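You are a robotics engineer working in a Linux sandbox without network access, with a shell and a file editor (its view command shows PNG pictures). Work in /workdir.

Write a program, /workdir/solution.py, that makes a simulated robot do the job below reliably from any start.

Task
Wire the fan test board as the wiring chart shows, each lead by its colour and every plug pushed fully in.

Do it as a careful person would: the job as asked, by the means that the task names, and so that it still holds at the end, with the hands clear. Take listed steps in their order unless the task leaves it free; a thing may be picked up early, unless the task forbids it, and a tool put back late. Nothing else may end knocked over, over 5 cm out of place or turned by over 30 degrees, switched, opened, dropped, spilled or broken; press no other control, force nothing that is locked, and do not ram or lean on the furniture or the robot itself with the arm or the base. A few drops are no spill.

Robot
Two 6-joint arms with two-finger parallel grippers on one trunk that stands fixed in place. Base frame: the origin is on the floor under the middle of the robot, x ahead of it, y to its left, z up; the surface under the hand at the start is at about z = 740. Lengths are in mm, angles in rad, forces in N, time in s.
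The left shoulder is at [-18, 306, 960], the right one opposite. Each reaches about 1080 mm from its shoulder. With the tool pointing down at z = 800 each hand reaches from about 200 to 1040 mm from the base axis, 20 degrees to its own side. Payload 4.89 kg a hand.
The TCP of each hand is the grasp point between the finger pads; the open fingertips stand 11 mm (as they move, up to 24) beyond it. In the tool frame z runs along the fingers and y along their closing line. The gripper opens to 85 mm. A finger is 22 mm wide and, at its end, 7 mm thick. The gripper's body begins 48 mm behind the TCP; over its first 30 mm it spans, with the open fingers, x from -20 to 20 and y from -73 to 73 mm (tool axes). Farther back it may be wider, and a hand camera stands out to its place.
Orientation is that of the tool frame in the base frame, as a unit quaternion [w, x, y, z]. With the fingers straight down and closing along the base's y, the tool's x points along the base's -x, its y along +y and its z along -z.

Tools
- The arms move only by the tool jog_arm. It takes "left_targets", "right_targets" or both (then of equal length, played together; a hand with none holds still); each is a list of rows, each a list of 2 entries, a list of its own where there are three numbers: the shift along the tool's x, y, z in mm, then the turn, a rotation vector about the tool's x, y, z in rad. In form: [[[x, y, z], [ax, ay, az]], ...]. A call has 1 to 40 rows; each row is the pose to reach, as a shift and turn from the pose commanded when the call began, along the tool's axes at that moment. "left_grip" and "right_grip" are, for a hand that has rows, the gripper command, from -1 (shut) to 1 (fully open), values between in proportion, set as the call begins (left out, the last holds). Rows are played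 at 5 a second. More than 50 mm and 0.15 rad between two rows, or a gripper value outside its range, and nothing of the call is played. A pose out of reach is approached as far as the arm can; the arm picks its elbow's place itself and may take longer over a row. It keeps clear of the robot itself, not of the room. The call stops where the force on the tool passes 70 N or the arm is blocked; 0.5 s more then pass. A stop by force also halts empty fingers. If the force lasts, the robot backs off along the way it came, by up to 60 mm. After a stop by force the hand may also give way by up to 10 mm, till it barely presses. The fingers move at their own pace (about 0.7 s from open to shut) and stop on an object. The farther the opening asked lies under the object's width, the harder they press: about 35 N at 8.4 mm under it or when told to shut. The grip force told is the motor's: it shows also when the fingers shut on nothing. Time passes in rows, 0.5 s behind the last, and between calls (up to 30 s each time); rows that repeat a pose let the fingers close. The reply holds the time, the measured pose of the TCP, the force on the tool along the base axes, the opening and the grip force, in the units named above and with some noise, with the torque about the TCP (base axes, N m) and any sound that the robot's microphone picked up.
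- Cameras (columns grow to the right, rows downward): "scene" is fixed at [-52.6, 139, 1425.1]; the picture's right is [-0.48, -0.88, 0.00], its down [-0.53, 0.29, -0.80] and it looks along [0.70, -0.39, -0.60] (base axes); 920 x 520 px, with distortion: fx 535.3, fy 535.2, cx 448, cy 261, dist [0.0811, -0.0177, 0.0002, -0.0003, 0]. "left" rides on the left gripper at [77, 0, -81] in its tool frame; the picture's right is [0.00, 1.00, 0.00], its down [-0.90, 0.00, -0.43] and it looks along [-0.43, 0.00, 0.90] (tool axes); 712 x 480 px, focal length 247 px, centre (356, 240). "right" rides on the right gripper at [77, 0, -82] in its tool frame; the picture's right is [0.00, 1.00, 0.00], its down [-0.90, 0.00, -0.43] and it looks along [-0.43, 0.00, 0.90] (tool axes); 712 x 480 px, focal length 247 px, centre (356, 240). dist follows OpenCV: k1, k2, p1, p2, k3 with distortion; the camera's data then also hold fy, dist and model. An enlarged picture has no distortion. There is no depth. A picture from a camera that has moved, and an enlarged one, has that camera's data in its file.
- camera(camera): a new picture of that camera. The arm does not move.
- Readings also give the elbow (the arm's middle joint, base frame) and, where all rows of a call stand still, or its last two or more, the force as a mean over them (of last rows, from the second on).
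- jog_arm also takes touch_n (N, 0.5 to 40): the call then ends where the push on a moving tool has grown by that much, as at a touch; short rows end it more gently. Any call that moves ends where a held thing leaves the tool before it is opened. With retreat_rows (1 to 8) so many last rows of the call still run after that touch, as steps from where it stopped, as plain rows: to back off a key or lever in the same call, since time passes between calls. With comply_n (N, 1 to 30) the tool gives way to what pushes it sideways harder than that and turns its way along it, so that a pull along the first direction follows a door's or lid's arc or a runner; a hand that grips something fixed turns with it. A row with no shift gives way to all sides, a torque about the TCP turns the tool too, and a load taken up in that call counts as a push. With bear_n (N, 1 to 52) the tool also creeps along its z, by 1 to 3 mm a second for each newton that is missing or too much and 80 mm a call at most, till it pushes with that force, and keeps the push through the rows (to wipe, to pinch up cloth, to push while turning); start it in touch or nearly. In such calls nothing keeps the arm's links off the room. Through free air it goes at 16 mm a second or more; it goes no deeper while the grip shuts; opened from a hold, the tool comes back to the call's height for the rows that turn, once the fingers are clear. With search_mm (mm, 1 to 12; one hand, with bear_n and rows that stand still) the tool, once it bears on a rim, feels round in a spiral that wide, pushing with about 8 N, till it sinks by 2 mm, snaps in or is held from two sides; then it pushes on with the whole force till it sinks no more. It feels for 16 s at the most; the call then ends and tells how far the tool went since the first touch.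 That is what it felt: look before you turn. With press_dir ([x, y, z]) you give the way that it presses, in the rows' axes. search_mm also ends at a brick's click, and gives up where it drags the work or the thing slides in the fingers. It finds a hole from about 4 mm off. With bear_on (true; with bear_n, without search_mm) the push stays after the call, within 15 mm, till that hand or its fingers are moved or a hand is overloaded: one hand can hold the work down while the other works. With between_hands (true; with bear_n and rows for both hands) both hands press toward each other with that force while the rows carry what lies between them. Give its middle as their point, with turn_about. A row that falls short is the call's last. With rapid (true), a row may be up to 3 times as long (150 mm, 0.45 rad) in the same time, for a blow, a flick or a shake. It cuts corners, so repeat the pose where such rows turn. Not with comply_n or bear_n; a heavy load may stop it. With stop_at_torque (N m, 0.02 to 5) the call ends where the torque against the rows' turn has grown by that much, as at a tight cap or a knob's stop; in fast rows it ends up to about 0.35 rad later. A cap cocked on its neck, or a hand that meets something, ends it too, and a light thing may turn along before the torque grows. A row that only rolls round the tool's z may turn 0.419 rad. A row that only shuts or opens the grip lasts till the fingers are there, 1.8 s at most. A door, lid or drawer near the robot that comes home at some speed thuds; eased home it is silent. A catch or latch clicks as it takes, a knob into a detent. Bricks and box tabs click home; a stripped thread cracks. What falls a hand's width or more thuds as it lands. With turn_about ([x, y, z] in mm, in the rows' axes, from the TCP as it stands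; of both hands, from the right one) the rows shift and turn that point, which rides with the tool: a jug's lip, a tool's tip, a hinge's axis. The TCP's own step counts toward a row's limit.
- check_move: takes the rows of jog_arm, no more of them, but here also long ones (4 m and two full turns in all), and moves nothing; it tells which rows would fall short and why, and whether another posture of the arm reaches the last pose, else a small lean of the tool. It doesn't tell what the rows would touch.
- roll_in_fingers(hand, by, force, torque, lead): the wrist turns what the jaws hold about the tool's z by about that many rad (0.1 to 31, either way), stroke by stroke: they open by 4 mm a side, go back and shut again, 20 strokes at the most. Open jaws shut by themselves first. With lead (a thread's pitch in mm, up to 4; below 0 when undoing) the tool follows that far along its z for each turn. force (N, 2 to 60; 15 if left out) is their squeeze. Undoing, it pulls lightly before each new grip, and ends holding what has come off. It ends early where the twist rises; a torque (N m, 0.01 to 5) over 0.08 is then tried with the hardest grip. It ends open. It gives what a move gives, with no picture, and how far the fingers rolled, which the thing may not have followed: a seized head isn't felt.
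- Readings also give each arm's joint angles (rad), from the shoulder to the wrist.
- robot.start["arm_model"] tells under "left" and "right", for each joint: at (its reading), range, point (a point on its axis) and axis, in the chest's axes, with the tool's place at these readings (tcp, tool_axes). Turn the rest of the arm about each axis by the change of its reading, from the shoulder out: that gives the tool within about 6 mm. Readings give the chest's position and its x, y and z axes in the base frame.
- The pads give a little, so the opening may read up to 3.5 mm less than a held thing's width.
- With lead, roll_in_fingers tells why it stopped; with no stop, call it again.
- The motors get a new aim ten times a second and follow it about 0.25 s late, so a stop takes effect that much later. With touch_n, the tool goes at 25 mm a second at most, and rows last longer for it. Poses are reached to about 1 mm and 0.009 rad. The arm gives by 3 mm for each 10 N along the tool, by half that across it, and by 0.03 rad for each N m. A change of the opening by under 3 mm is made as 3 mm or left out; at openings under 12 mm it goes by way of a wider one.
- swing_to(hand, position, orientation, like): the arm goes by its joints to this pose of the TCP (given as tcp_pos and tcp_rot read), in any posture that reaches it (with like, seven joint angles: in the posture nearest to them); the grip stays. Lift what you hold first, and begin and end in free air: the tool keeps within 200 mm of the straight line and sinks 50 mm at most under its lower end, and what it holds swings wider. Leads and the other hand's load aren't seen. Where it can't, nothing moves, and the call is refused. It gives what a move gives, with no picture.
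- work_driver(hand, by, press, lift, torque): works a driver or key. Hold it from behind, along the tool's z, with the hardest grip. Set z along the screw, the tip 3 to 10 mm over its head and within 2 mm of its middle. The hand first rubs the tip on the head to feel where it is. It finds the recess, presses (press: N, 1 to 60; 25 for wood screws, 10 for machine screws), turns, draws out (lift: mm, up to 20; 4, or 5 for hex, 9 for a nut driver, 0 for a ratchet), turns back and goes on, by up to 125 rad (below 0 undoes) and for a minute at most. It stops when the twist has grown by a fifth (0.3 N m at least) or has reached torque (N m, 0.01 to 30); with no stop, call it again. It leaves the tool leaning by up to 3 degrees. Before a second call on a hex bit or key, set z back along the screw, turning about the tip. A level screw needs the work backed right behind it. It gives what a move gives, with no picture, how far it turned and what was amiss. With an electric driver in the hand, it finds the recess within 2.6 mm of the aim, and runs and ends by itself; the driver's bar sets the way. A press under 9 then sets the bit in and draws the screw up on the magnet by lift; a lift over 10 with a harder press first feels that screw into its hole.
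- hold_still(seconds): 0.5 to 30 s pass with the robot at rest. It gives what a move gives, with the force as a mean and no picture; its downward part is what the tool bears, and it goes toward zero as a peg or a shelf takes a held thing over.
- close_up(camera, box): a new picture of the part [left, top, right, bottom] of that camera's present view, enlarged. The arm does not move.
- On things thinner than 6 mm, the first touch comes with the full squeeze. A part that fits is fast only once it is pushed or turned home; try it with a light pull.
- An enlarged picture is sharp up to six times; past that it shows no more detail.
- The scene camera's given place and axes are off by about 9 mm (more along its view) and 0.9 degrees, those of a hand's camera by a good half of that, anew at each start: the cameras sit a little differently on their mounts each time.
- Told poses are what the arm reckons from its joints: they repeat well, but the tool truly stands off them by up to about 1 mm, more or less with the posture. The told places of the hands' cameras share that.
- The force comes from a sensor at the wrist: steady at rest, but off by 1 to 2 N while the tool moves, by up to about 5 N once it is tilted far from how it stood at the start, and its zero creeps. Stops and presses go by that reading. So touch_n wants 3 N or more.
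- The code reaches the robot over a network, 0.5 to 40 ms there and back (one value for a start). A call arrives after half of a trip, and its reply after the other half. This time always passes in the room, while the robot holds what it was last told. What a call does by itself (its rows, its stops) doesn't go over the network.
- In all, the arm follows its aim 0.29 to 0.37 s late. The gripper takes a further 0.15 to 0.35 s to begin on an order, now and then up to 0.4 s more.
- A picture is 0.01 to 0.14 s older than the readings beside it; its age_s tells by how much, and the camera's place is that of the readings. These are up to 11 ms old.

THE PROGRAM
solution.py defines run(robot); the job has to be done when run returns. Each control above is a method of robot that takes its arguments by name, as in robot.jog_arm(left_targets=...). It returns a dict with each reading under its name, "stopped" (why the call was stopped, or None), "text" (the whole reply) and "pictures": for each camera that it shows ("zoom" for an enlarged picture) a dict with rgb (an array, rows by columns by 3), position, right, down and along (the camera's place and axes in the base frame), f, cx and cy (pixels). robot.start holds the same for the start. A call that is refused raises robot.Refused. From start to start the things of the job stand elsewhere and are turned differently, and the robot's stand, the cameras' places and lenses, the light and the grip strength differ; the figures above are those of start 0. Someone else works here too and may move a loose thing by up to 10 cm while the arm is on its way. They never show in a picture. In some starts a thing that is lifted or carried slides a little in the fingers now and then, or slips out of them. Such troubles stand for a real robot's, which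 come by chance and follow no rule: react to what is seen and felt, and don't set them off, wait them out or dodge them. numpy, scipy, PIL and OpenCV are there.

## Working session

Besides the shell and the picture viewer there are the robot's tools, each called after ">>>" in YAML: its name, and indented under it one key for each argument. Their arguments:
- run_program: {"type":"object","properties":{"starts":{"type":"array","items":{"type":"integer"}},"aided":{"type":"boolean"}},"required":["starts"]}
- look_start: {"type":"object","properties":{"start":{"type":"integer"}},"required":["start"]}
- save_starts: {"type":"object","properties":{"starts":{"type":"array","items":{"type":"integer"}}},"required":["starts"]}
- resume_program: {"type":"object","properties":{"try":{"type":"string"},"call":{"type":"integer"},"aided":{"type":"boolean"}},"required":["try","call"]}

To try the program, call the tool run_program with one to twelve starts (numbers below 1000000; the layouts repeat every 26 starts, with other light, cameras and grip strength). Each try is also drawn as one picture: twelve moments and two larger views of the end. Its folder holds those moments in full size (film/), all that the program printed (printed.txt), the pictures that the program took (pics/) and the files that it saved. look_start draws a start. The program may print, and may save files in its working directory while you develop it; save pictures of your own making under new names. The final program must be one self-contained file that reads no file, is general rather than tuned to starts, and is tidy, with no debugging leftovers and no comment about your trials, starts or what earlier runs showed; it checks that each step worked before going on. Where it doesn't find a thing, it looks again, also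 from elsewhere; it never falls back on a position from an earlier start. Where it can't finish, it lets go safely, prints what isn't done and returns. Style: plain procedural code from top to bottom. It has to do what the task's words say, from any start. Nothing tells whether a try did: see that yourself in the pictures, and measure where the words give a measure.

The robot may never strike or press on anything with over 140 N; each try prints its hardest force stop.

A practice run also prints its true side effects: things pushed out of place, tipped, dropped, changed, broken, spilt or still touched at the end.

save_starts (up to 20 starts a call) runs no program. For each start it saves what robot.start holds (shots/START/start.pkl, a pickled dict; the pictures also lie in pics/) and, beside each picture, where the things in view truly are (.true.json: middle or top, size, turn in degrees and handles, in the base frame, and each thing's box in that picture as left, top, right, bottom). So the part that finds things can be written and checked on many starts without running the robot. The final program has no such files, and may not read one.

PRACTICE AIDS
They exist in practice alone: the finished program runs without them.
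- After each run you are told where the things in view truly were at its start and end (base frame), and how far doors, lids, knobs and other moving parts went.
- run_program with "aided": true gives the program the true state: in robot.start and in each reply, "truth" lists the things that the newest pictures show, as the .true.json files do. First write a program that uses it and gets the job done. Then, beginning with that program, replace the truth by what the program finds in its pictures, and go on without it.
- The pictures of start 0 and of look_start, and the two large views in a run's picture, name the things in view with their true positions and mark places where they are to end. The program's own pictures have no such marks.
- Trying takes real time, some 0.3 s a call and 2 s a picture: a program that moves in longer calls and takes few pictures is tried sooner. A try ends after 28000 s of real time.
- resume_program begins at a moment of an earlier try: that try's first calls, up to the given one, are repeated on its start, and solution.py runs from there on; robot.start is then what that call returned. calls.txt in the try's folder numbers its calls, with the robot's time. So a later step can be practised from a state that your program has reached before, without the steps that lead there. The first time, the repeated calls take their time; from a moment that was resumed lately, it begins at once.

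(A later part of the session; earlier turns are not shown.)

View /workdir/v/w.png

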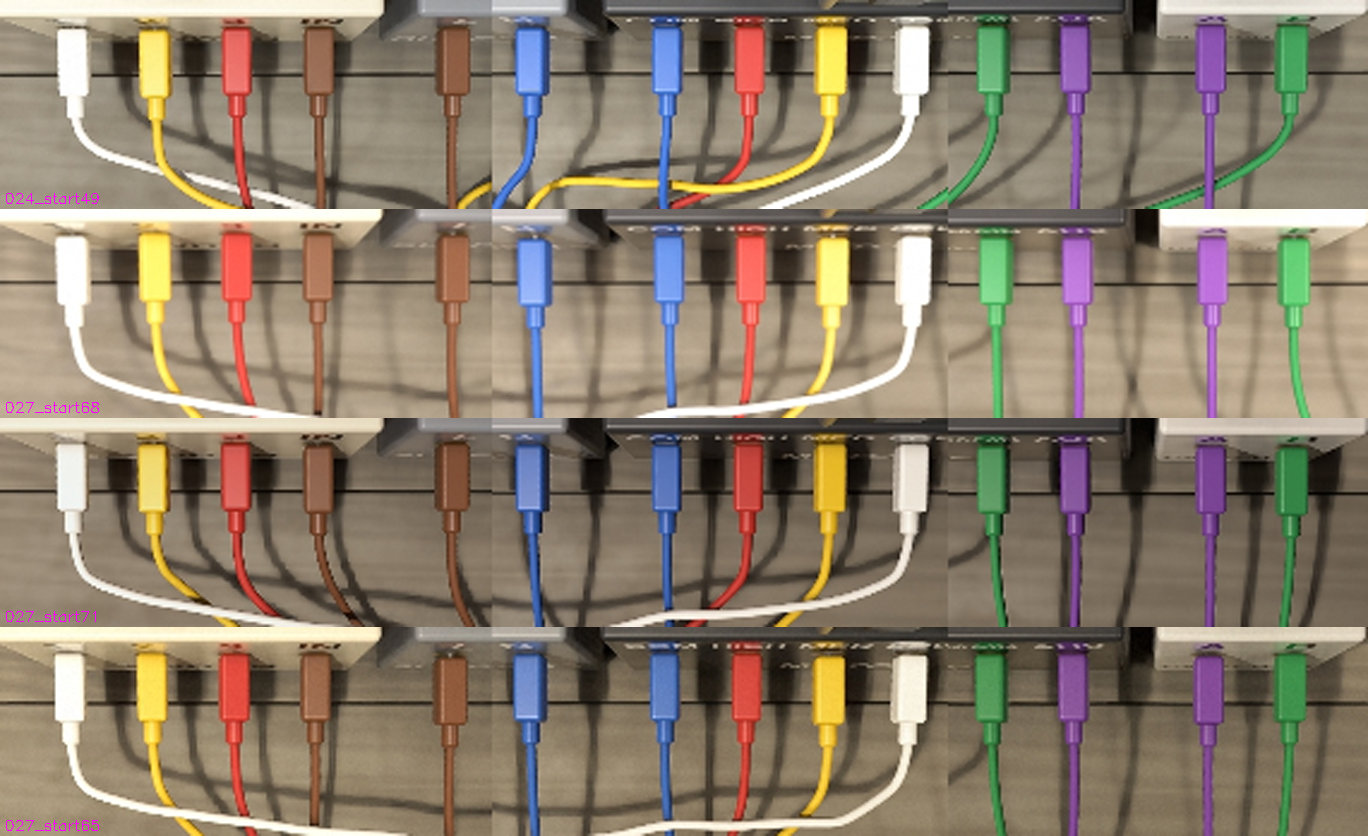

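```bash
cd /workdir && head -30 runs/027_start71/log.txt | cut -c1-260 && wc -l src/*.py && cat src/a_head.py src/b_arm.py
```

```text
   5.7    mv STOP {'opening': 22} at [-5.9, -24.1, 377.1] to [254.0, -127.7, 241.3] F [0.0, 0.4, -0.3] op 21.5 the right forearm leant on something, up to 56 N | hardest press of base, trunk or arm so far: 33 N | stops so far: 1 | stopped in row 6 (right hand)
   6.8    mv STOP {'opening': 22} at [6.2, -23.4, 375.2] to [291.7, -122.0, 241.3] F [-0.3, -0.0, -0.1] op 21.5 the right forearm leant on something, up to 51 N | hardest press of base, trunk or arm so far: 33 N | stops so far: 2 | stopped in row 2 (right hand
   8.6    mv STOP {'opening': 22} at [4.2, -13.4, 376.8] to [216.3, -122.0, 241.3] F [-0.1, -0.0, -0.4] op 21.5 the right forearm leant on something, up to 69 N | hardest press of base, trunk or arm so far: 67 N | stops so far: 3 | stopped in row 2 (right hand
  10.5    mv STOP {'opening': 22} at [4.3, -7.8, 374.5] to [254.0, -176.0, 292.0] F [0.0, 0.0, -0.3] op 21.5 the right forearm leant on something, up to 51 N | hardest press of base, trunk or arm so far: 67 N | stops so far: 4 | stopped in row 2 (right hand): 
  12.6    mv STOP {'opening': 22} at [17.9, -6.6, 370.8] to [254.0, -127.7, 241.3] F [-0.4, 0.2, -0.2] op 21.5 the right forearm leant on something, up to 58 N | hardest press of base, trunk or arm so far: 67 N | stops so far: 5 | stopped in row 2 (right hand)
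  14.4    mv STOP {'opening': 22} at [11.1, 0.4, 370.0] to [291.7, -122.0, 241.3] F [-0.1, -0.1, 0.2] op 21.5 the right forearm leant on something, up to 58 N | hardest press of base, trunk or arm so far: 67 N | stops so far: 6 | stopped in row 2 (right hand):
  16.3    mv STOP {'opening': 22} at [12.3, 6.2, 365.6] to [216.3, -122.0, 241.3] F [-0.3, -0.3, 0.0] op 21.5 the right forearm leant on something, up to 32 N | hardest press of base, trunk or arm so far: 67 N | stops so far: 7 | stopped in row 2 (right hand):
  18.2    mv STOP {'opening': 22} at [14.0, 9.1, 363.4] to [254.0, -176.0, 292.0] F [-0.0, 0.1, -0.1] op 21.5 the right forearm leant on something, up to 55 N | hardest press of base, trunk or arm so far: 67 N | stops so far: 8 | stopped in row 2 (right hand):
  44.4 ARM right True [934.7, -325.2, 741.4] [-1.1, -0.6, 5.5]
  46.5 survey c36 w2
  46.5 SEAT brown ['(151 -110 h4 s0.94)', '(104 -112 h4 s0.92)']
  52.8  closer [154.0, -135.0] w 3
  52.8  plug_in (153 -110 h2 s0.95) SUPPLY L tilt 0.35 roll -0.00  op 24 cost 0.00
  59.1    mv ok {'touch_n': 3.5} at [152.5, -121.9, 27.8] to [152.9, -121.5, 27.1] F [-0.1, 0.5, -0.8] op 24.8 hardest press of base, trunk or arm so far: 67 N | stops so far: 8
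  61.0    mv ok {'opening': 0} at [152.4, -121.9, 27.8] to  F [-0.2, 0.4, -0.6] op 11.8 hardest press of base, trunk or arm so far: 67 N | stops so far: 8
  69.2    mv ok {'touch_n': 9.0} at [157.6, -48.8, 74.1] to [158.0, -47.7, 73.7] F [-0.3, 0.6, -0.6] op 11.8 hardest press of base, trunk or arm so far: 67 N | stops so far: 8
  71.2    mv STOP {'touch_n': 4} at [158.7, -33.1, 73.6] to [157.6, -22.8, 74.1] F [0.1, 3.2, -1.5] op 11.8 hardest press of base, trunk or arm so far: 67 N | stops so far: 8 | stopped in row 7 (right hand): the force on the tool changed by as much as was aske
  75.1   push True h 1 10.9/8 13.7/9 16.1/14 delta [0.3, 16.0, -0.4] F [4.0, -14.0, -1.0]
  78.2  SEATED SUPPLY L
  80.2 survey c55 w5
  80.2 SEAT brown ['(81 -94 h38 s0.94)']
  80.2 LAY brown ['(81 -94 h38 s0.94)']
  85.6  closer [95.0, -112.0] w 6
  85.6   lay lift [107.0, -126.0] to [118.0, -219.0] cost 1.08
  95.0    mv ok {'touch_n': 3.5} at [107.1, -126.6, 24.6] to [106.7, -125.7, 23.8] F [-0.2, -0.5, -0.1] op 18.1 hardest press of base, trunk or arm so far: 67 N | stops so far: 8
  97.0    mv ok {'opening': 0} at [107.1, -126.6, 24.6] to  F [-0.3, -0.1, -0.2] op 3.3 hardest press of base, trunk or arm so far: 67 N | stops so far: 8
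 108.3    mv ok {'touch_n': 9.0} at [118.0, -218.8, 32.1] to [117.8, -218.8, 31.8] F [0.1, -0.1, -0.2] op 3.3 hardest press of base, trunk or arm so far: 67 N | stops so far: 8
 109.1    mv ok {'touch_n': 4} at [118.0, -219.2, 28.9] to [118.0, -218.8, 28.8] F [-0.1, 0.2, 0.1] op 3.3 hardest press of base, trunk or arm so far: 67 N | stops so far: 8
 116.8    landed ['(86 -226 h106 s0.69)']
 116.8 survey c70 w8
  123 src/a_head.py
  272 src/b_arm.py
  240 src/c_cam.py
  297 src/d_see.py
  565 src/e_act.py
  142 src/f_run.py
   76 src/z_dbg.py
 1715 total
"""Wire the fan test board: seven coloured leads, fourteen banana plugs.

Lengths are in mm, angles in rad. Most of the work is done in the board's frame: its origin
lies on the bench under the socket SWITCH 1, u runs along the row of sockets, d into the
boxes and z up. A heading of 0 points at the board.
"""
from itertools import combinations, permutations, product, zip_longest
from types import SimpleNamespace

import cv2
import numpy as np
from scipy.optimize import least_squares
from scipy.spatial.transform import Rotation

# The wiring chart, and each socket's place along the row.
CHART = {
    "brown": ("SUPPLY L", "SWITCH IN"),
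    "blue": ("SUPPLY N", "MOTOR COM"),
    "white": ("SWITCH 1", "MOTOR LOW"),
    "yellow": ("SWITCH 2", "MOTOR MED"),
    "red": ("SWITCH 3", "MOTOR HIGH"),
    "green": ("MOTOR MAIN", "CAPACITOR B"),
    "purple": ("MOTOR AUX", "CAPACITOR A"),
}
SOCKETS = {
    "SWITCH 1": 0, "SWITCH 2": 34, "SWITCH 3": 68, "SWITCH IN": 102,
    "SUPPLY L": 158, "SUPPLY N": 192,
    "MOTOR COM": 248, "MOTOR HIGH": 282, "MOTOR MED": 316,
    "MOTOR LOW": 350, "MOTOR MAIN": 384, "MOTOR AUX": 418,
    "CAPACITOR A": 474, "CAPACITOR B": 508,
}
SOCKET_Z = 52.0
ROW = np.array([[u, 0.0, SOCKET_Z] for u in SOCKETS.values()])
BENCH_Z = 740.0
BENCH_U = (-190, 690)
BENCH_D = (-355, 150)
LID_Z = 82.0
WALL_D = 315.0

# What the arms keep clear of, as boxes (u from, to, d from, to, z from, to).
OBSTACLES = np.array([
    [-24, 530, 0, 85, 0, LID_Z],        # the four housings
    [15, 190, 12, 60, 0, 105],          # knob and button
    [295, 420, 2, 68, 0, 150],          # motor
    [468, 514, 20, 50, 0, 118],         # capacitor
    [0, 505, 125, 330, 0, 130],         # the leaning chart, in three steps
    [0, 505, 160, 330, 0, 260],
    [0, 505, 195, 330, 0, 390],
    [-3000, 3000, WALL_D, 900, -800, 3000],
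    [-900, -195, -340, 120, 0, 60],     # other people's things on the bench
], float)

# A plug, measured along its axis from the middle of its square body.
PLUG_WIDTH = 12.0
BODY_HALF = 14.0
PIN_LENGTH = 14.0
PIN_TIP = BODY_HALF + PIN_LENGTH
SLEEVE_END = -23.0
CORD_LENGTH = 385.0

# Tints are log(red / green) + i log(green / blue), less the bench's; hues are angles round white.
WHITE_TINT = -0.07 - 0.1j
HUES = {"red": 5, "brown": 38, "yellow": 82, "green": 148, "blue": 226, "purple": 305}

# The hand: how far its nearly shut fingers reach past the TCP, and their size.
FINGER_REACH = 23.8
FINGER_HALF_WIDTH = 11.0
FINGER_THICKNESS = 7.0
FULL_OPENING = 85.0
PICTURE_SIZE = (712, 480)
HANDS = ("right", "left")

ROUNDS = 3
ATTEMPTS = 10       # moves for one lead in one round
INNER_D = -320      # no cord is taken farther out than this, lest it slide off the bench
CARRY_Z = 88.0      # a carried plug passes over the seated ones
PIN_GAP = 8.0       # between the pin and the board, before the push
TILTS = (0.35, 0.22, 0.5)               # of the fingers on a plug, toward its pin
ROLLS = (0, 0.15, -0.15, 0.3, -0.3)     # a plug may go in rolled, for the sake of reach
LEANS = (0, 0.25, -0.25)                # and it may be picked up with the hand leaning sideways
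FLIPS = (0, np.pi)  # the fingers hold the same with the hand turned half round
PULL_LIMIT = 9.0    # N; a cord that pulls harder than this is caught on something
PUSH_LIMIT = 46.0   # N


# ---------------------------------------------------------------- geometry

def wrap(angle):
    return (angle + np.pi) % (2 * np.pi) - np.pi


def turn(axis, angle):
    return Rotation.from_euler(axis, angle).as_matrix()


def frame(position, rotation):
    pose = np.eye(4)
    pose[:3, :3], pose[:3, 3] = rotation, position
    return pose


def apply(pose, points):
    return np.asarray(points, float) @ pose[:3, :3].T + pose[:3, 3]


def shifted(pose, by):
    return frame(pose[:3, 3] + by, pose[:3, :3])


def forward(heading):
    return np.array([-np.sin(heading), np.cos(heading), 0.0])


def attitude(heading, tilt=0.0, flip=0.0):
    """Fingers down and tilted toward the heading. The camera trails behind, or leads if flipped."""
    down = np.array([[0.0, -1, 0], [-1, 0, 0], [0, 0, -1]])
    return turn("z", heading) @ turn("x", tilt) @ down @ turn("z", flip)


def board_frame(x, y, z, yaw):
    return frame([x, y, z], turn("z", yaw))


# ---------------------------------------------------------------- the arms' reach

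def make_arm(start, name):
    model = start["arm_model"][name]
    moving = [k for k, (low, high) in enumerate(model["range"]) if high > low]
    chest = np.array(start["chest position"], float)
    tool = measured_pose(start, name)
    camera = camera_pose(start["pictures"][name])
    return SimpleNamespace(
        name=name,
        rest=np.array(model["at"])[moving],
        limits=np.array(model["range"])[moving],
        pivots=np.array(model["point"])[moving] + chest,
        axes=np.array(model["axis"])[moving],
        rest_tool=frame(np.array(model["tcp"]) + chest, np.array(model["tool_axes"]).T),
        aim=tool, mount=np.linalg.inv(tool) @ camera, camera_fix=np.eye(4),
        board=None)


def measured_pose(reading, name):
    w, x, y, z = reading[name + "_tcp_rot"]
    return frame(reading[name + "_tcp_pos"], Rotation.from_quat([x, y, z, w]).as_matrix())


def arm_shape(arm, joints):
    """For rows of joint angles: the joints' pivots and axes, the TCP and the tool's axes."""
    rotation = np.tile(np.eye(3), (len(joints), 1, 1))
    offset = np.zeros((len(joints), 3))
    pivots, axes = [], []
    for pivot, axis, angle in zip(arm.pivots, arm.axes, (joints - arm.rest).T):
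        pivots.append(rotation @ pivot + offset)
        axes.append(rotation @ axis)
        rotation = rotation @ Rotation.from_rotvec(angle[:, None] * axis).as_matrix()
        offset = pivots[-1] - rotation @ pivot
    tcp = rotation @ arm.rest_tool[:3, 3] + offset
    return np.stack(pivots, 1), np.stack(axes, 1), tcp, rotation @ arm.rest_tool[:3, :3]


def bearing(arm, poses):
    """The direction from the arm's foot to the TCP, and the hand's yaw, in the base frame."""
    out = poses[..., :2, 3] - arm.pivots[0, :2]
    return np.arctan2(out[..., 1], out[..., 0]), np.arctan2(-poses[..., 1, 0], -poses[..., 0, 0])


def solve_joints(arm, poses):
    """Joint angles for base-frame poses, in the arm's own posture, and which were reached."""
    way, yaw = bearing(arm, poses)
    rest_way, rest_yaw = bearing(arm, arm.rest_tool)
    joints = np.tile(arm.rest, (len(poses), 1))
    joints[:, 0] += (way - rest_way) * arm.axes[0, 2]
    joints[:, 5] += wrap(yaw - rest_yaw - way + rest_way) * np.sign(arm.axes[5, 2])
    for _ in range(25):
        pivots, axes, tcp, rotation = arm_shape(arm, joints)
        twist = Rotation.from_matrix(poses[:, :3, :3] @ rotation.transpose(0, 2, 1)).as_rotvec()
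        error = np.hstack([(poses[:, :3, 3] - tcp) / 400, twist])
        if np.abs(error).max() < 5e-4:
            break
        jacobian = np.concatenate([np.cross(axes, tcp[:, None] - pivots) / 400, axes], 2)
        normal = jacobian @ jacobian.transpose(0, 2, 1) + 1e-4 * np.eye(6)
        step = np.linalg.solve(normal, jacobian @ error[..., None])[..., 0]
        joints += step / np.maximum(1, np.abs(step).max(1, keepdims=True) / 0.4)
        joints[:, 2] = np.maximum(joints[:, 2], 0.1)
    joints[:, 5] = wrap(joints[:, 5])
    inside = (joints > arm.limits[:, 0] + 0.08) & (joints < arm.limits[:, 1] - 0.08)
    return joints, (np.abs(error).max(1) < 2e-3) & inside.all(1)


def hand_spheres(opening=22.0):
    """Spheres (x, y, z, radius) in the tool frame that cover the hand and its camera."""
    pad = opening / 2
    fingers = [[x, side * y, z, r] for side in (-1, 1) for x, y, z, r in (
        (-7.5, pad + 3.5, 20, 3.5), (7.5, pad + 3.5, 20, 3.5), (-7.5, pad + 3.5, 5, 3.5),
        (0, pad + 7, 5, 7), (0, pad + 7, -8, 9), (-8, pad + 12, -24, 11), (8, pad + 12, -24, 11),
        (0, pad + 28, -40, 17), (0, 50, -62, 20), (0, 20, -62, 20))]
    body = [[0, 0, -105, 40], [0, 0, -150, 40], [0, 0, -195, 42], [0, 0, -242, 58],
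            [55, 0, -115, 15], [86, 0, -98, 27]]
    return np.array(fingers + body, float)


def clearance(centres, radii, boxes):
    """The least gap between spheres (..., n, 3) and boxes."""
    centres = centres[..., None, :]
    outside = np.maximum(np.maximum(boxes[:, 0::2] - centres, centres - boxes[:, 1::2]), 0)
    return (np.linalg.norm(outside, axis=-1).min(-1) - radii).min(-1)


def gap_to(arm, poses, joints, boxes):
    """How far the hand and the links keep from the boxes and the bench at each board-frame pose."""
    pivots = apply(np.linalg.inv(arm.board), arm_shape(arm, joints)[0])
    links = np.stack([pivots[:, k] + part * (pivots[:, k + 1] - pivots[:, k])
                      for k in (2, 3, 4) for part in (0.3, 0.6, 0.85, 1)], 1)
    spheres = hand_spheres()
    centres = spheres[:, :3] @ poses[:, :3, :3].transpose(0, 2, 1) + poses[:, None, :3, 3]
    body_height = (centres[..., 2] - spheres[:, 3])[:, spheres[:, 2] < -30].min(1)
    return np.min([clearance(links, 68.0, boxes), links[..., 2].min(1) - 80,
                   clearance(centres, spheres[:, 3], boxes), body_height - 15], 0)


def strain(arm, poses, boxes=OBSTACLES):
    """How awkward each board-frame pose is (inf if out of reach or not clear), and its joint angles."""
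    poses = np.array(poses)
    joints, reached = solve_joints(arm, arm.board @ poses)
    elbow = joints[:, 2]
    wrist_out = np.linalg.norm(arm_shape(arm, joints)[0][:, 5, :2] - arm.pivots[0, :2], axis=1)
    cost = 2 * np.maximum(0.7 - elbow, 0) + np.maximum(380 - wrist_out, 0) / 100
    good = reached & (gap_to(arm, poses, joints, boxes) > 1.5) & (elbow > 0.3) & (wrist_out > 240)
    return np.where(good, cost, np.inf), joints


# ---------------------------------------------------------------- moving

def tool_pose(job):
    """Where the hand is, in the board's frame."""
    return np.linalg.inv(job.arm.board) @ measured_pose(job.reading, job.arm.name)


def tool_force(job):
    return job.arm.board[:3, :3].T @ job.reading[job.arm.name + "_contact_force"]


def opening_of(job):
    return job.reading[job.arm.name + "_opening"]


def line(arm, start, end, step):
    """Base-frame poses from start to end, turning the way round that the wrist allows."""
    spin = wrap(bearing(arm, end)[1] - bearing(arm, start)[1])
    if abs(spin) > 0.5:
        first, last = solve_joints(arm, np.array([start, end]))[0]
        by_joints = (last - first)[[0, 5]] @ arm.axes[[0, 5], 2]
        spin = by_joints + wrap(spin - by_joints)
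    lean = Rotation.from_matrix(start[:3, :3].T @ turn("z", -spin) @ end[:3, :3]).as_rotvec()
    shift = end[:3, 3] - start[:3, 3]
    count = int(max(np.linalg.norm(shift) / step, (abs(spin) + np.linalg.norm(lean)) / 0.14)) + 1
    return [frame(start[:3, 3] + part * shift,
                  turn("z", part * spin) @ start[:3, :3]
                  @ Rotation.from_rotvec(part * lean).as_matrix())
            for part in np.arange(1, count + 1) / count]


def rows_from(start, poses):
    """Poses as the robot's rows. Their turns run on past half a turn."""
    rows, last = [], np.zeros(3)
    for step in np.linalg.inv(start) @ poses:
        twist = Rotation.from_matrix(step[:3, :3]).as_rotvec()
        if twist @ last < -1:
            twist *= 1 - 2 * np.pi / np.linalg.norm(twist)
        rows.append([step[:3, 3].tolist(), twist.tolist()])
        last = twist
    return rows


def path(arm, targets, step):
    poses = [arm.aim]
    for target in targets:
        poses += line(arm, poses[-1], arm.board @ target, step)
    return poses[1:]


def route(arm, target):
    """Board-frame poses from here to a target, with the joints turning evenly.

    Such a way stays in reach. It is arched as far as is needed to pass over the board and the leads.
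    """
    first, last = solve_joints(arm, np.array([arm.aim, arm.board @ target]))[0]
    parts = np.linspace(0, 1, 400)[:, None]
    boxes = np.array([*OBSTACLES, [*BENCH_U, *BENCH_D, 0, 70]])
    ways = []
    for arch in (0, 0.08, 0.16, 0.3):
        joints = first + parts * (last - first) - arch * np.sin(np.pi * parts) * [0, 1, 0, 0, 0, 0]
        poses = np.linalg.inv(arm.board) @ np.array(list(map(frame, *arm_shape(arm, joints)[2:])))
        gaps = gap_to(arm, poses[::7], joints[::7], boxes)
        ways.append((min(gaps.min() + 2 - min(gaps[0], gaps[-1], 25), 0), poses))
        if ways[-1][0] == 0:
            break
    poses = max(ways, key=lambda way: way[0])[1]
    steps = np.linalg.inv(poses[:-1]) @ poses[1:]
    effort = np.cumsum(np.maximum(np.linalg.norm(steps[:, :3, 3], axis=1) / 41,
                                  Rotation.from_matrix(steps[:, :3, :3]).magnitude() / 0.12))
    return [*poses[np.searchsorted(effort, np.arange(1, effort[-1]))], target]


def move(job, *targets, step=45.0, opening=None, settle=0, **options):
    """Take the hand through board-frame poses. Returns whether it went all the way."""
    arm = job.arm
    poses = path(arm, targets, step) or [arm.aim]
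    poses += [poses[-1]] * settle
    if opening is not None:
        options[arm.name + "_grip"] = 2 * opening / FULL_OPENING - 1
    while poses:
        rows = rows_from(arm.aim, poses[:40])
        count = next((k for k, row in enumerate(rows) if np.linalg.norm(row[1]) > 2.8), len(rows))
        try:
            job.reading = job.robot.jog_arm(**{arm.name + "_targets": rows[:count]}, **options)
        except job.robot.Refused:
            return False
        job.snapped |= "snap" in job.reading["text"]
        here = measured_pose(job.reading, arm.name)
        if job.reading["stopped"] or "out of reach" in job.reading["text"]:
            arm.aim = here
            return False
        arm.aim, poses = poses[count - 1], poses[count:]
    off = np.linalg.inv(arm.aim) @ here
    unloaded = np.linalg.norm(tool_force(job)) < 4.5
    if unloaded and (np.linalg.norm(off[:3, 3]) > 1.2 or np.abs(off[:3, :3] - np.eye(3)).max() > 0.01):
        arm.aim = here
    return True


def option(cost, poses, **details):
    """A way of doing something: what it costs and the poses that the hand must take."""
    return SimpleNamespace(cost=cost, poses=poses, **details)


def feasible(job, options):
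    """The options that the arm can carry out without winding its wrist round, easiest first."""
    if not options:
        return []
    poses = np.concatenate([choice.poses for choice in options])
    strains, joints = map(np.concatenate, zip(*(strain(job.arm, poses[k:k + 500], in_the_way(job))
                                                for k in range(0, len(poses), 500))))
    starts = np.cumsum([0] + [len(choice.poses) for choice in options[:-1]])
    winding = np.maximum.reduceat(joints[:, 5], starts) - np.minimum.reduceat(joints[:, 5], starts)
    for failed in job.failed:
        strains += np.abs((poses - failed)[:, :3, 2:] / [0.2, 8]).max((1, 2)) < 1
    costs = np.maximum.reduceat(strains, starts) + [choice.cost for choice in options]
    return [SimpleNamespace(**{**vars(options[k]), "cost": costs[k]})
            for k in np.argsort(costs, kind="stable") if np.isfinite(costs[k]) and winding[k] < 3.5]


def easiest(job, options):
    return next(iter(feasible(job, options)), None)


def confirmed(job, options):
    """The easiest of these options whose whole way the robot too says that it can go."""
    arm = job.arm
    options = feasible(job, options)
    for choice in options[:6] + options[6::10][:6]:
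        poses = path(arm, [*route(arm, choice.poses[0]), *choice.poses[1:]], 45)
        rows = rows_from(arm.aim, poses[::-1 - len(poses) // 40][::-1])
        try:
            verdict = job.robot.check_move(**{arm.name + "_targets": rows})["text"]
        except job.robot.Refused:
            continue
        if "every row is in reach" in verdict:
            return choice
    return None


def travel(job, target, *then, **options):
    """Take the empty hand clear of the leads, on to a pose, and from there through further ones."""
    here = np.linalg.inv(job.arm.board) @ job.arm.aim
    if here[2, 3] < 95:
        move(job, shifted(here, [0, 0, 100 - here[2, 3]]))
    return move(job, *route(job.arm, target), *then, settle=1, **options)


def park(job):
    """Lift the hand out of the way, to a spot by its shoulder, keeping the arm well off the wall."""
    def toward_wall(spot):
        joints = solve_joints(arm, arm.board @ np.array(route(arm, spot)))[0]
        pivots = apply(np.linalg.inv(arm.board), arm_shape(arm, joints)[0])
        return max(pivots[:, 2:, 1].max(), WALL_D - 190)

    arm = job.arm
    x, y, z = arm.pivots[0]
    spots = [np.linalg.inv(arm.board) @ frame([x + 280, y * part, z + 440], attitude(-np.pi / 2))
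             for part in (1.0, 0.8, 0.6, 0.4)]
    return travel(job, min(spots, key=toward_wall))
```

```bash
cd /workdir && cat src/c_cam.py
```

```text
# ---------------------------------------------------------------- pictures

def camera_pose(picture):
    return frame(picture["position"],
                 np.column_stack([picture["right"], picture["down"], picture["along"]]))


def as_view(picture, pose):
    """A picture with its camera's pose in the frame that it will be asked about."""
    return SimpleNamespace(
        rgb=picture["rgb"], told=camera_pose(picture), pose=pose, f=picture["f"],
        centre=np.array([picture["cx"], picture["cy"]]) - 0.5, dist=picture.get("dist"))


def project(view, points):
    local = apply(np.linalg.inv(view.pose), points)
    flat = local[..., :2] / np.maximum(local[..., 2:], 1.0)
    if view.dist is not None:
        r2 = np.minimum((flat ** 2).sum(-1, keepdims=True), 2.0)
        flat = flat * (1 + view.dist[0] * r2 + view.dist[1] * r2 ** 2)
    return view.centre + view.f * flat


def on_plane(view, pixels, axis, level):
    """Where the pixels' rays meet the plane at which this coordinate has this level."""
    flat = (np.asarray(pixels, float) - view.centre) / view.f
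    rays = np.concatenate([flat, np.ones_like(flat[..., :1])], -1) @ view.pose[:3, :3].T
    eye = view.pose[:3, 3]
    return eye + rays * (level - eye[axis]) / rays[..., axis:axis + 1]


def sample(view, points):
    """The picture's colours at a two-dimensional array of points, and which are in the picture."""
    pixels = project(view, points).astype(np.float32)
    height, width = view.rgb.shape[:2]
    seen = ((pixels >= 0) & (pixels <= [width - 1, height - 1])).all(-1)
    colours = cv2.remap(view.rgb, pixels, None, cv2.INTER_LINEAR, borderMode=cv2.BORDER_REPLICATE)
    return colours.astype(np.float32), seen


def look(job, points):
    """A picture from the hand, enlarged to just hold these board-frame points."""
    arm = job.arm
    whole = as_view(job.robot.start["pictures"][arm.name], tool_pose(job) @ arm.mount @ arm.camera_fix)
    size = np.array(PICTURE_SIZE)
    pixels = np.clip(project(whole, points), 0, size)
    low, high = pixels.min(0), pixels.max(0)
    extent = size * np.clip(((high - low) / size).max(), 1 / 6, 1)
    corner = np.clip((low + high - extent) / 2, 0, size - extent)
    box = [int(round(v)) for v in (*corner, *(corner + extent))]
    picture = job.robot.close_up(camera=arm.name, box=box)["pictures"]["zoom"]
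    return as_view(picture, np.linalg.inv(arm.board) @ camera_pose(picture) @ arm.camera_fix)


def peaks(score, least, apart):
    """Row, column (to a fraction of a pixel) and value of each local maximum, best first."""
    top = (score == cv2.dilate(score, np.ones((apart, apart), np.uint8))) & (score > least)
    found = []
    for i, j in np.argwhere(top[1:-1, 1:-1]) + 1:
        fine = [(a - c) / (2 * min(a - 2 * b + c, -1e-9))
                for a, b, c in (score[i - 1:i + 2, j], score[i, j - 1:j + 2])]
        found.append((i + fine[0], j + fine[1], score[i, j]))
    return sorted(found, key=lambda peak: -peak[2])


# ---------------------------------------------------------------- finding the board

def board_marks():
    """Points on the board, and how light each looks: 1 white, 0 grey, -1 black."""
    marks = [(u, d, LID_Z, 1) for u in (-12, 8, 95, 115) for d in (10, 24)]
    marks += [(u, 10, LID_Z, 1) for u in (460, 475, 490, 505, 522)]
    marks += [(u, d, LID_Z, 0) for u in (145, 205) for d in (10, 35, 60)]
    marks += [(u, d, LID_Z, -0.7) for u in (235, 255, 275, 410, 432) for d in (6, 16)]
    marks += [(u, 35, LID_Z + 9, -1) for u in (45, 51, 57)]
    marks += [(u, 35, LID_Z + 17, -1) for u in (485, 491, 497)]
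    marks += [(u, -25, 0, 0) for u in (-10, 50, 110, 240, 330, 420, 490)]
    return np.array(marks, float)


def board_guesses(pictures):
    """Likely poses of the board, best first: its pattern of lids round the red button."""
    marks = board_marks()
    expected = marks[:, 3] - marks[:, 3].mean()
    button = np.array([175.0, 35.0, LID_Z + 4])
    yaws = np.radians(np.arange(0, 360, 1.0))
    around = np.einsum("yij,mj->ymi", turn("z", yaws), marks[:, :3] - button)
    guesses = []
    for picture in pictures:
        view = as_view(picture, camera_pose(picture))
        x, y = np.meshgrid(np.arange(0, 1400, 3.0), np.arange(-900, 900, 3.0))
        level = np.stack([x, y, np.full_like(x, BENCH_Z + button[2])], -1)
        rgb, seen = sample(view, level)
        red = seen * np.clip((rgb[..., 0] - rgb[..., 1:].max(-1)) / (rgb[..., 0] + 30) - 0.2, 0, 0.2) * 5
        red = red.astype(np.float32)
        spot = cv2.GaussianBlur(red, (0, 0), 2) - 2 * cv2.blur(red, (23, 23))
        for i, j, redness in peaks(spot, 0.2, 9)[:25]:
            centre = level[int(round(i)), int(round(j))]
            rgb, seen = sample(view, centre + around)
            light = np.log(rgb.mean(-1) + 25)
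            light = np.where(seen, light - light.mean(1, keepdims=True), 0)
            match = light @ expected / np.linalg.norm(expected) / np.sqrt((light ** 2).sum(1) + 0.5)
            k = match.argmax()
            origin = centre - turn("z", yaws[k]) @ button
            guesses.append((match[k] + 0.3 * redness, board_frame(*origin, yaws[k])))
    support = [score + 0.3 * sum(other for other, near in guesses if other > 0.7 and near is not pose
                                 and np.abs(apply(near, ROW) - apply(pose, ROW)).max() < 50)
               for score, pose in guesses]
    return [guesses[k][1] for k in np.argsort(support)[::-1] if support[k] > 0.7]


def find_rings(view, u_from, u_to, z_range, least=0.8):
    """Pixels of the sockets' brass rings in this part of the board's face."""
    scale = 3
    u, z = np.meshgrid(np.arange(u_from - 10, u_to + 10, 1 / scale),
                       np.arange(SOCKET_Z - z_range - 10, SOCKET_Z + z_range + 10, 1 / scale))
    rgb, seen = sample(view, np.stack([u, np.zeros_like(u), z], -1))
    brass = (rgb[..., :2].mean(-1) - rgb[..., 2]) / (rgb.mean(-1) + 20)
    radius = np.hypot(*np.mgrid[-10 * scale:10 * scale + 1, -10 * scale:10 * scale + 1]) / scale
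    ring = cv2.GaussianBlur(((radius > 2.5) & (radius < 7)).astype(np.float32), (0, 0), 1.5)
    score = cv2.matchTemplate(brass, ring, cv2.TM_CCOEFF_NORMED)
    whole = cv2.erode(seen.astype(np.uint8), np.ones((16 * scale, 16 * scale), np.uint8))
    score *= whole[10 * scale:-10 * scale, 10 * scale:-10 * scale]
    centres = [[u_from + j / scale, 0, SOCKET_Z - z_range + i / scale]
               for i, j, _ in peaks(score, least, 12 * scale)]
    return project(view, np.reshape(centres, (-1, 3)))


def match_row(points):
    """The shift and turn that lays the row of sockets on these points, or None if unclear."""
    flat = points[:, 0] + 1j * points[:, 1]
    fits = []
    for a in flat:
        for b in flat[flat.real > a.real + 100]:
            for first in ROW[:, 0]:
                for last in ROW[np.abs((ROW[:, 0] - first) / abs(b - a) - 1) < 0.07, 0]:
                    along = (b - a) / (last - first)
                    origin = a - first * along
                    miss = np.abs(origin + along * ROW[:, :1] - flat).min(1)
                    fits.append((np.maximum(1 - (miss / 6) ** 2, 0).sum(), origin, along))
    if not fits:
        return None
    score, origin, along = max(fits, key=lambda fit: fit[0])
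    rival = max([fit[0] for fit in fits if abs(fit[1] - origin) > 20], default=0)
    if score < 6 or score < rival + 0.8:
        return None
    yaw = np.angle(along)
    origin += 254 * (along - np.exp(1j * yaw))
    return board_frame(origin.real, origin.imag, 0, yaw)


def viewpoint(target, distance, heading, tilt):
    """The pose from which the hand's camera has the target just above the fingertips."""
    rotation = attitude(heading, tilt)
    return frame(np.array(target, float) - rotation @ (
        np.array([77, 0, -81]) + distance * np.array([-0.4, 0, 0.917])), rotation)


def sight_row(job):
    """Look at the row from well above the bench and move the board's frame onto it."""
    arm = job.arm
    for distance, heading in ((330, 0), (330, 0.3), (330, -0.3), (400, 0)):
        poses = [viewpoint([u, 0, SOCKET_Z], distance, heading, 0.35) for u in (254, 320, 190, 390, 460)]
        costs = strain(arm, poses)[0] + 0.1 * np.arange(len(poses))
        if np.isinf(costs.min()):
            continue
        travel(job, poses[costs.argmin()], opening=22)
        view = look(job, [[-60, 0, SOCKET_Z], [570, 0, SOCKET_Z]])
        correction = match_row(on_plane(view, find_rings(view, -80, 590, 50, 0.65), 2, SOCKET_Z))
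        if correction is not None:
            arm.board = arm.board @ correction
            return True
    return False


def fit_camera(arm, sightings):
    """Fit the camera's true place on its hand, and the board's, to the rings that were seen."""
    board = arm.board

    def unpack(v):
        return (frame(v[:3], Rotation.from_rotvec(v[3:6] / 100).as_matrix()),
                board @ board_frame(*v[6:9], v[9] / 100))

    def misses(v):
        fix, placed = unpack(v)
        terms = [v[:3] / 6, v[3:6] / 0.8, [(placed[2, 3] - BENCH_Z) / 1.0]]
        for view, sockets, pixels in sightings:
            view.pose = np.linalg.inv(placed) @ view.told @ fix
            depth = apply(np.linalg.inv(view.pose), sockets)[:, 2:]
            terms.append(((project(view, sockets) - pixels) * depth / view.f / 0.6).ravel())
        return np.concatenate(terms)

    start = np.r_[arm.camera_fix[:3, 3],
                  Rotation.from_matrix(arm.camera_fix[:3, :3]).as_rotvec() * 100, np.zeros(4)]
    arm.camera_fix, arm.board = unpack(least_squares(misses, start, loss="soft_l1", f_scale=2).x)


def calibrate(job):
    """See the sockets from several sides, to learn how the camera sits on the hand."""
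    arm = job.arm
    sightings = []
    for distance, heading, tilt in ((300, 0, 0.3), (240, 0.7, 0.35), (210, 0, 0.7),
                                    (240, -0.7, 0.35), (215, 0, 0.05)):
        places = np.arange(90, 500, 40)
        poses = [viewpoint([u, 0, SOCKET_Z], distance, heading, tilt) for u in places]
        costs = strain(arm, poses)[0] + np.abs(places - 290) / 500
        if np.isinf(costs.min()):
            continue
        u = places[costs.argmin()]
        travel(job, poses[costs.argmin()], opening=22)
        view = look(job, [[u - 150, 0, SOCKET_Z], [u + 150, 0, SOCKET_Z]])
        pixels = find_rings(view, -20, 530, 14)
        gaps = np.linalg.norm(on_plane(view, pixels, 1, 0)[:, None] - ROW, axis=-1)
        good = gaps.min(1, initial=99) < 14
        if good.sum() >= 3:
            sightings.append((view, ROW[gaps[good].argmin(1)], pixels[good]))
            fit_camera(arm, sightings)
    return len(sightings) >= 3


def find_board(job):
    """Find the board, park the arm that reaches it less well and calibrate the other one."""
    arms = [make_arm(job.robot.start, name) for name in HANDS]
    pictures = list(job.robot.start["pictures"].values())
    middle = [viewpoint([u, 0, SOCKET_Z], 330, 0, 0.35) for u in (100, 254)]
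    for _ in range(3):
        for guess in board_guesses(pictures)[:2]:
            for arm in arms:
                arm.board = guess
            working, job.arm = sorted(arms, key=lambda arm: np.minimum(strain(arm, middle)[0], 9).sum())
            parked = park(job)
            job.arm = working
            if parked and sight_row(job) and calibrate(job):
                return True
        for job.arm in arms:
            job.arm.board = np.eye(4)
            move(job, shifted(job.arm.aim, [0, 0, 60]))
        pictures = [job.robot.camera(camera=name)["pictures"][name] for name in ("scene", *HANDS)]
    return False
```

>>> save_starts:
  starts: [71]

```text
shots/71: start.pkl, pics/000_scene.true.json, pics/000_right.true.json, pics/000_left.true.json
```

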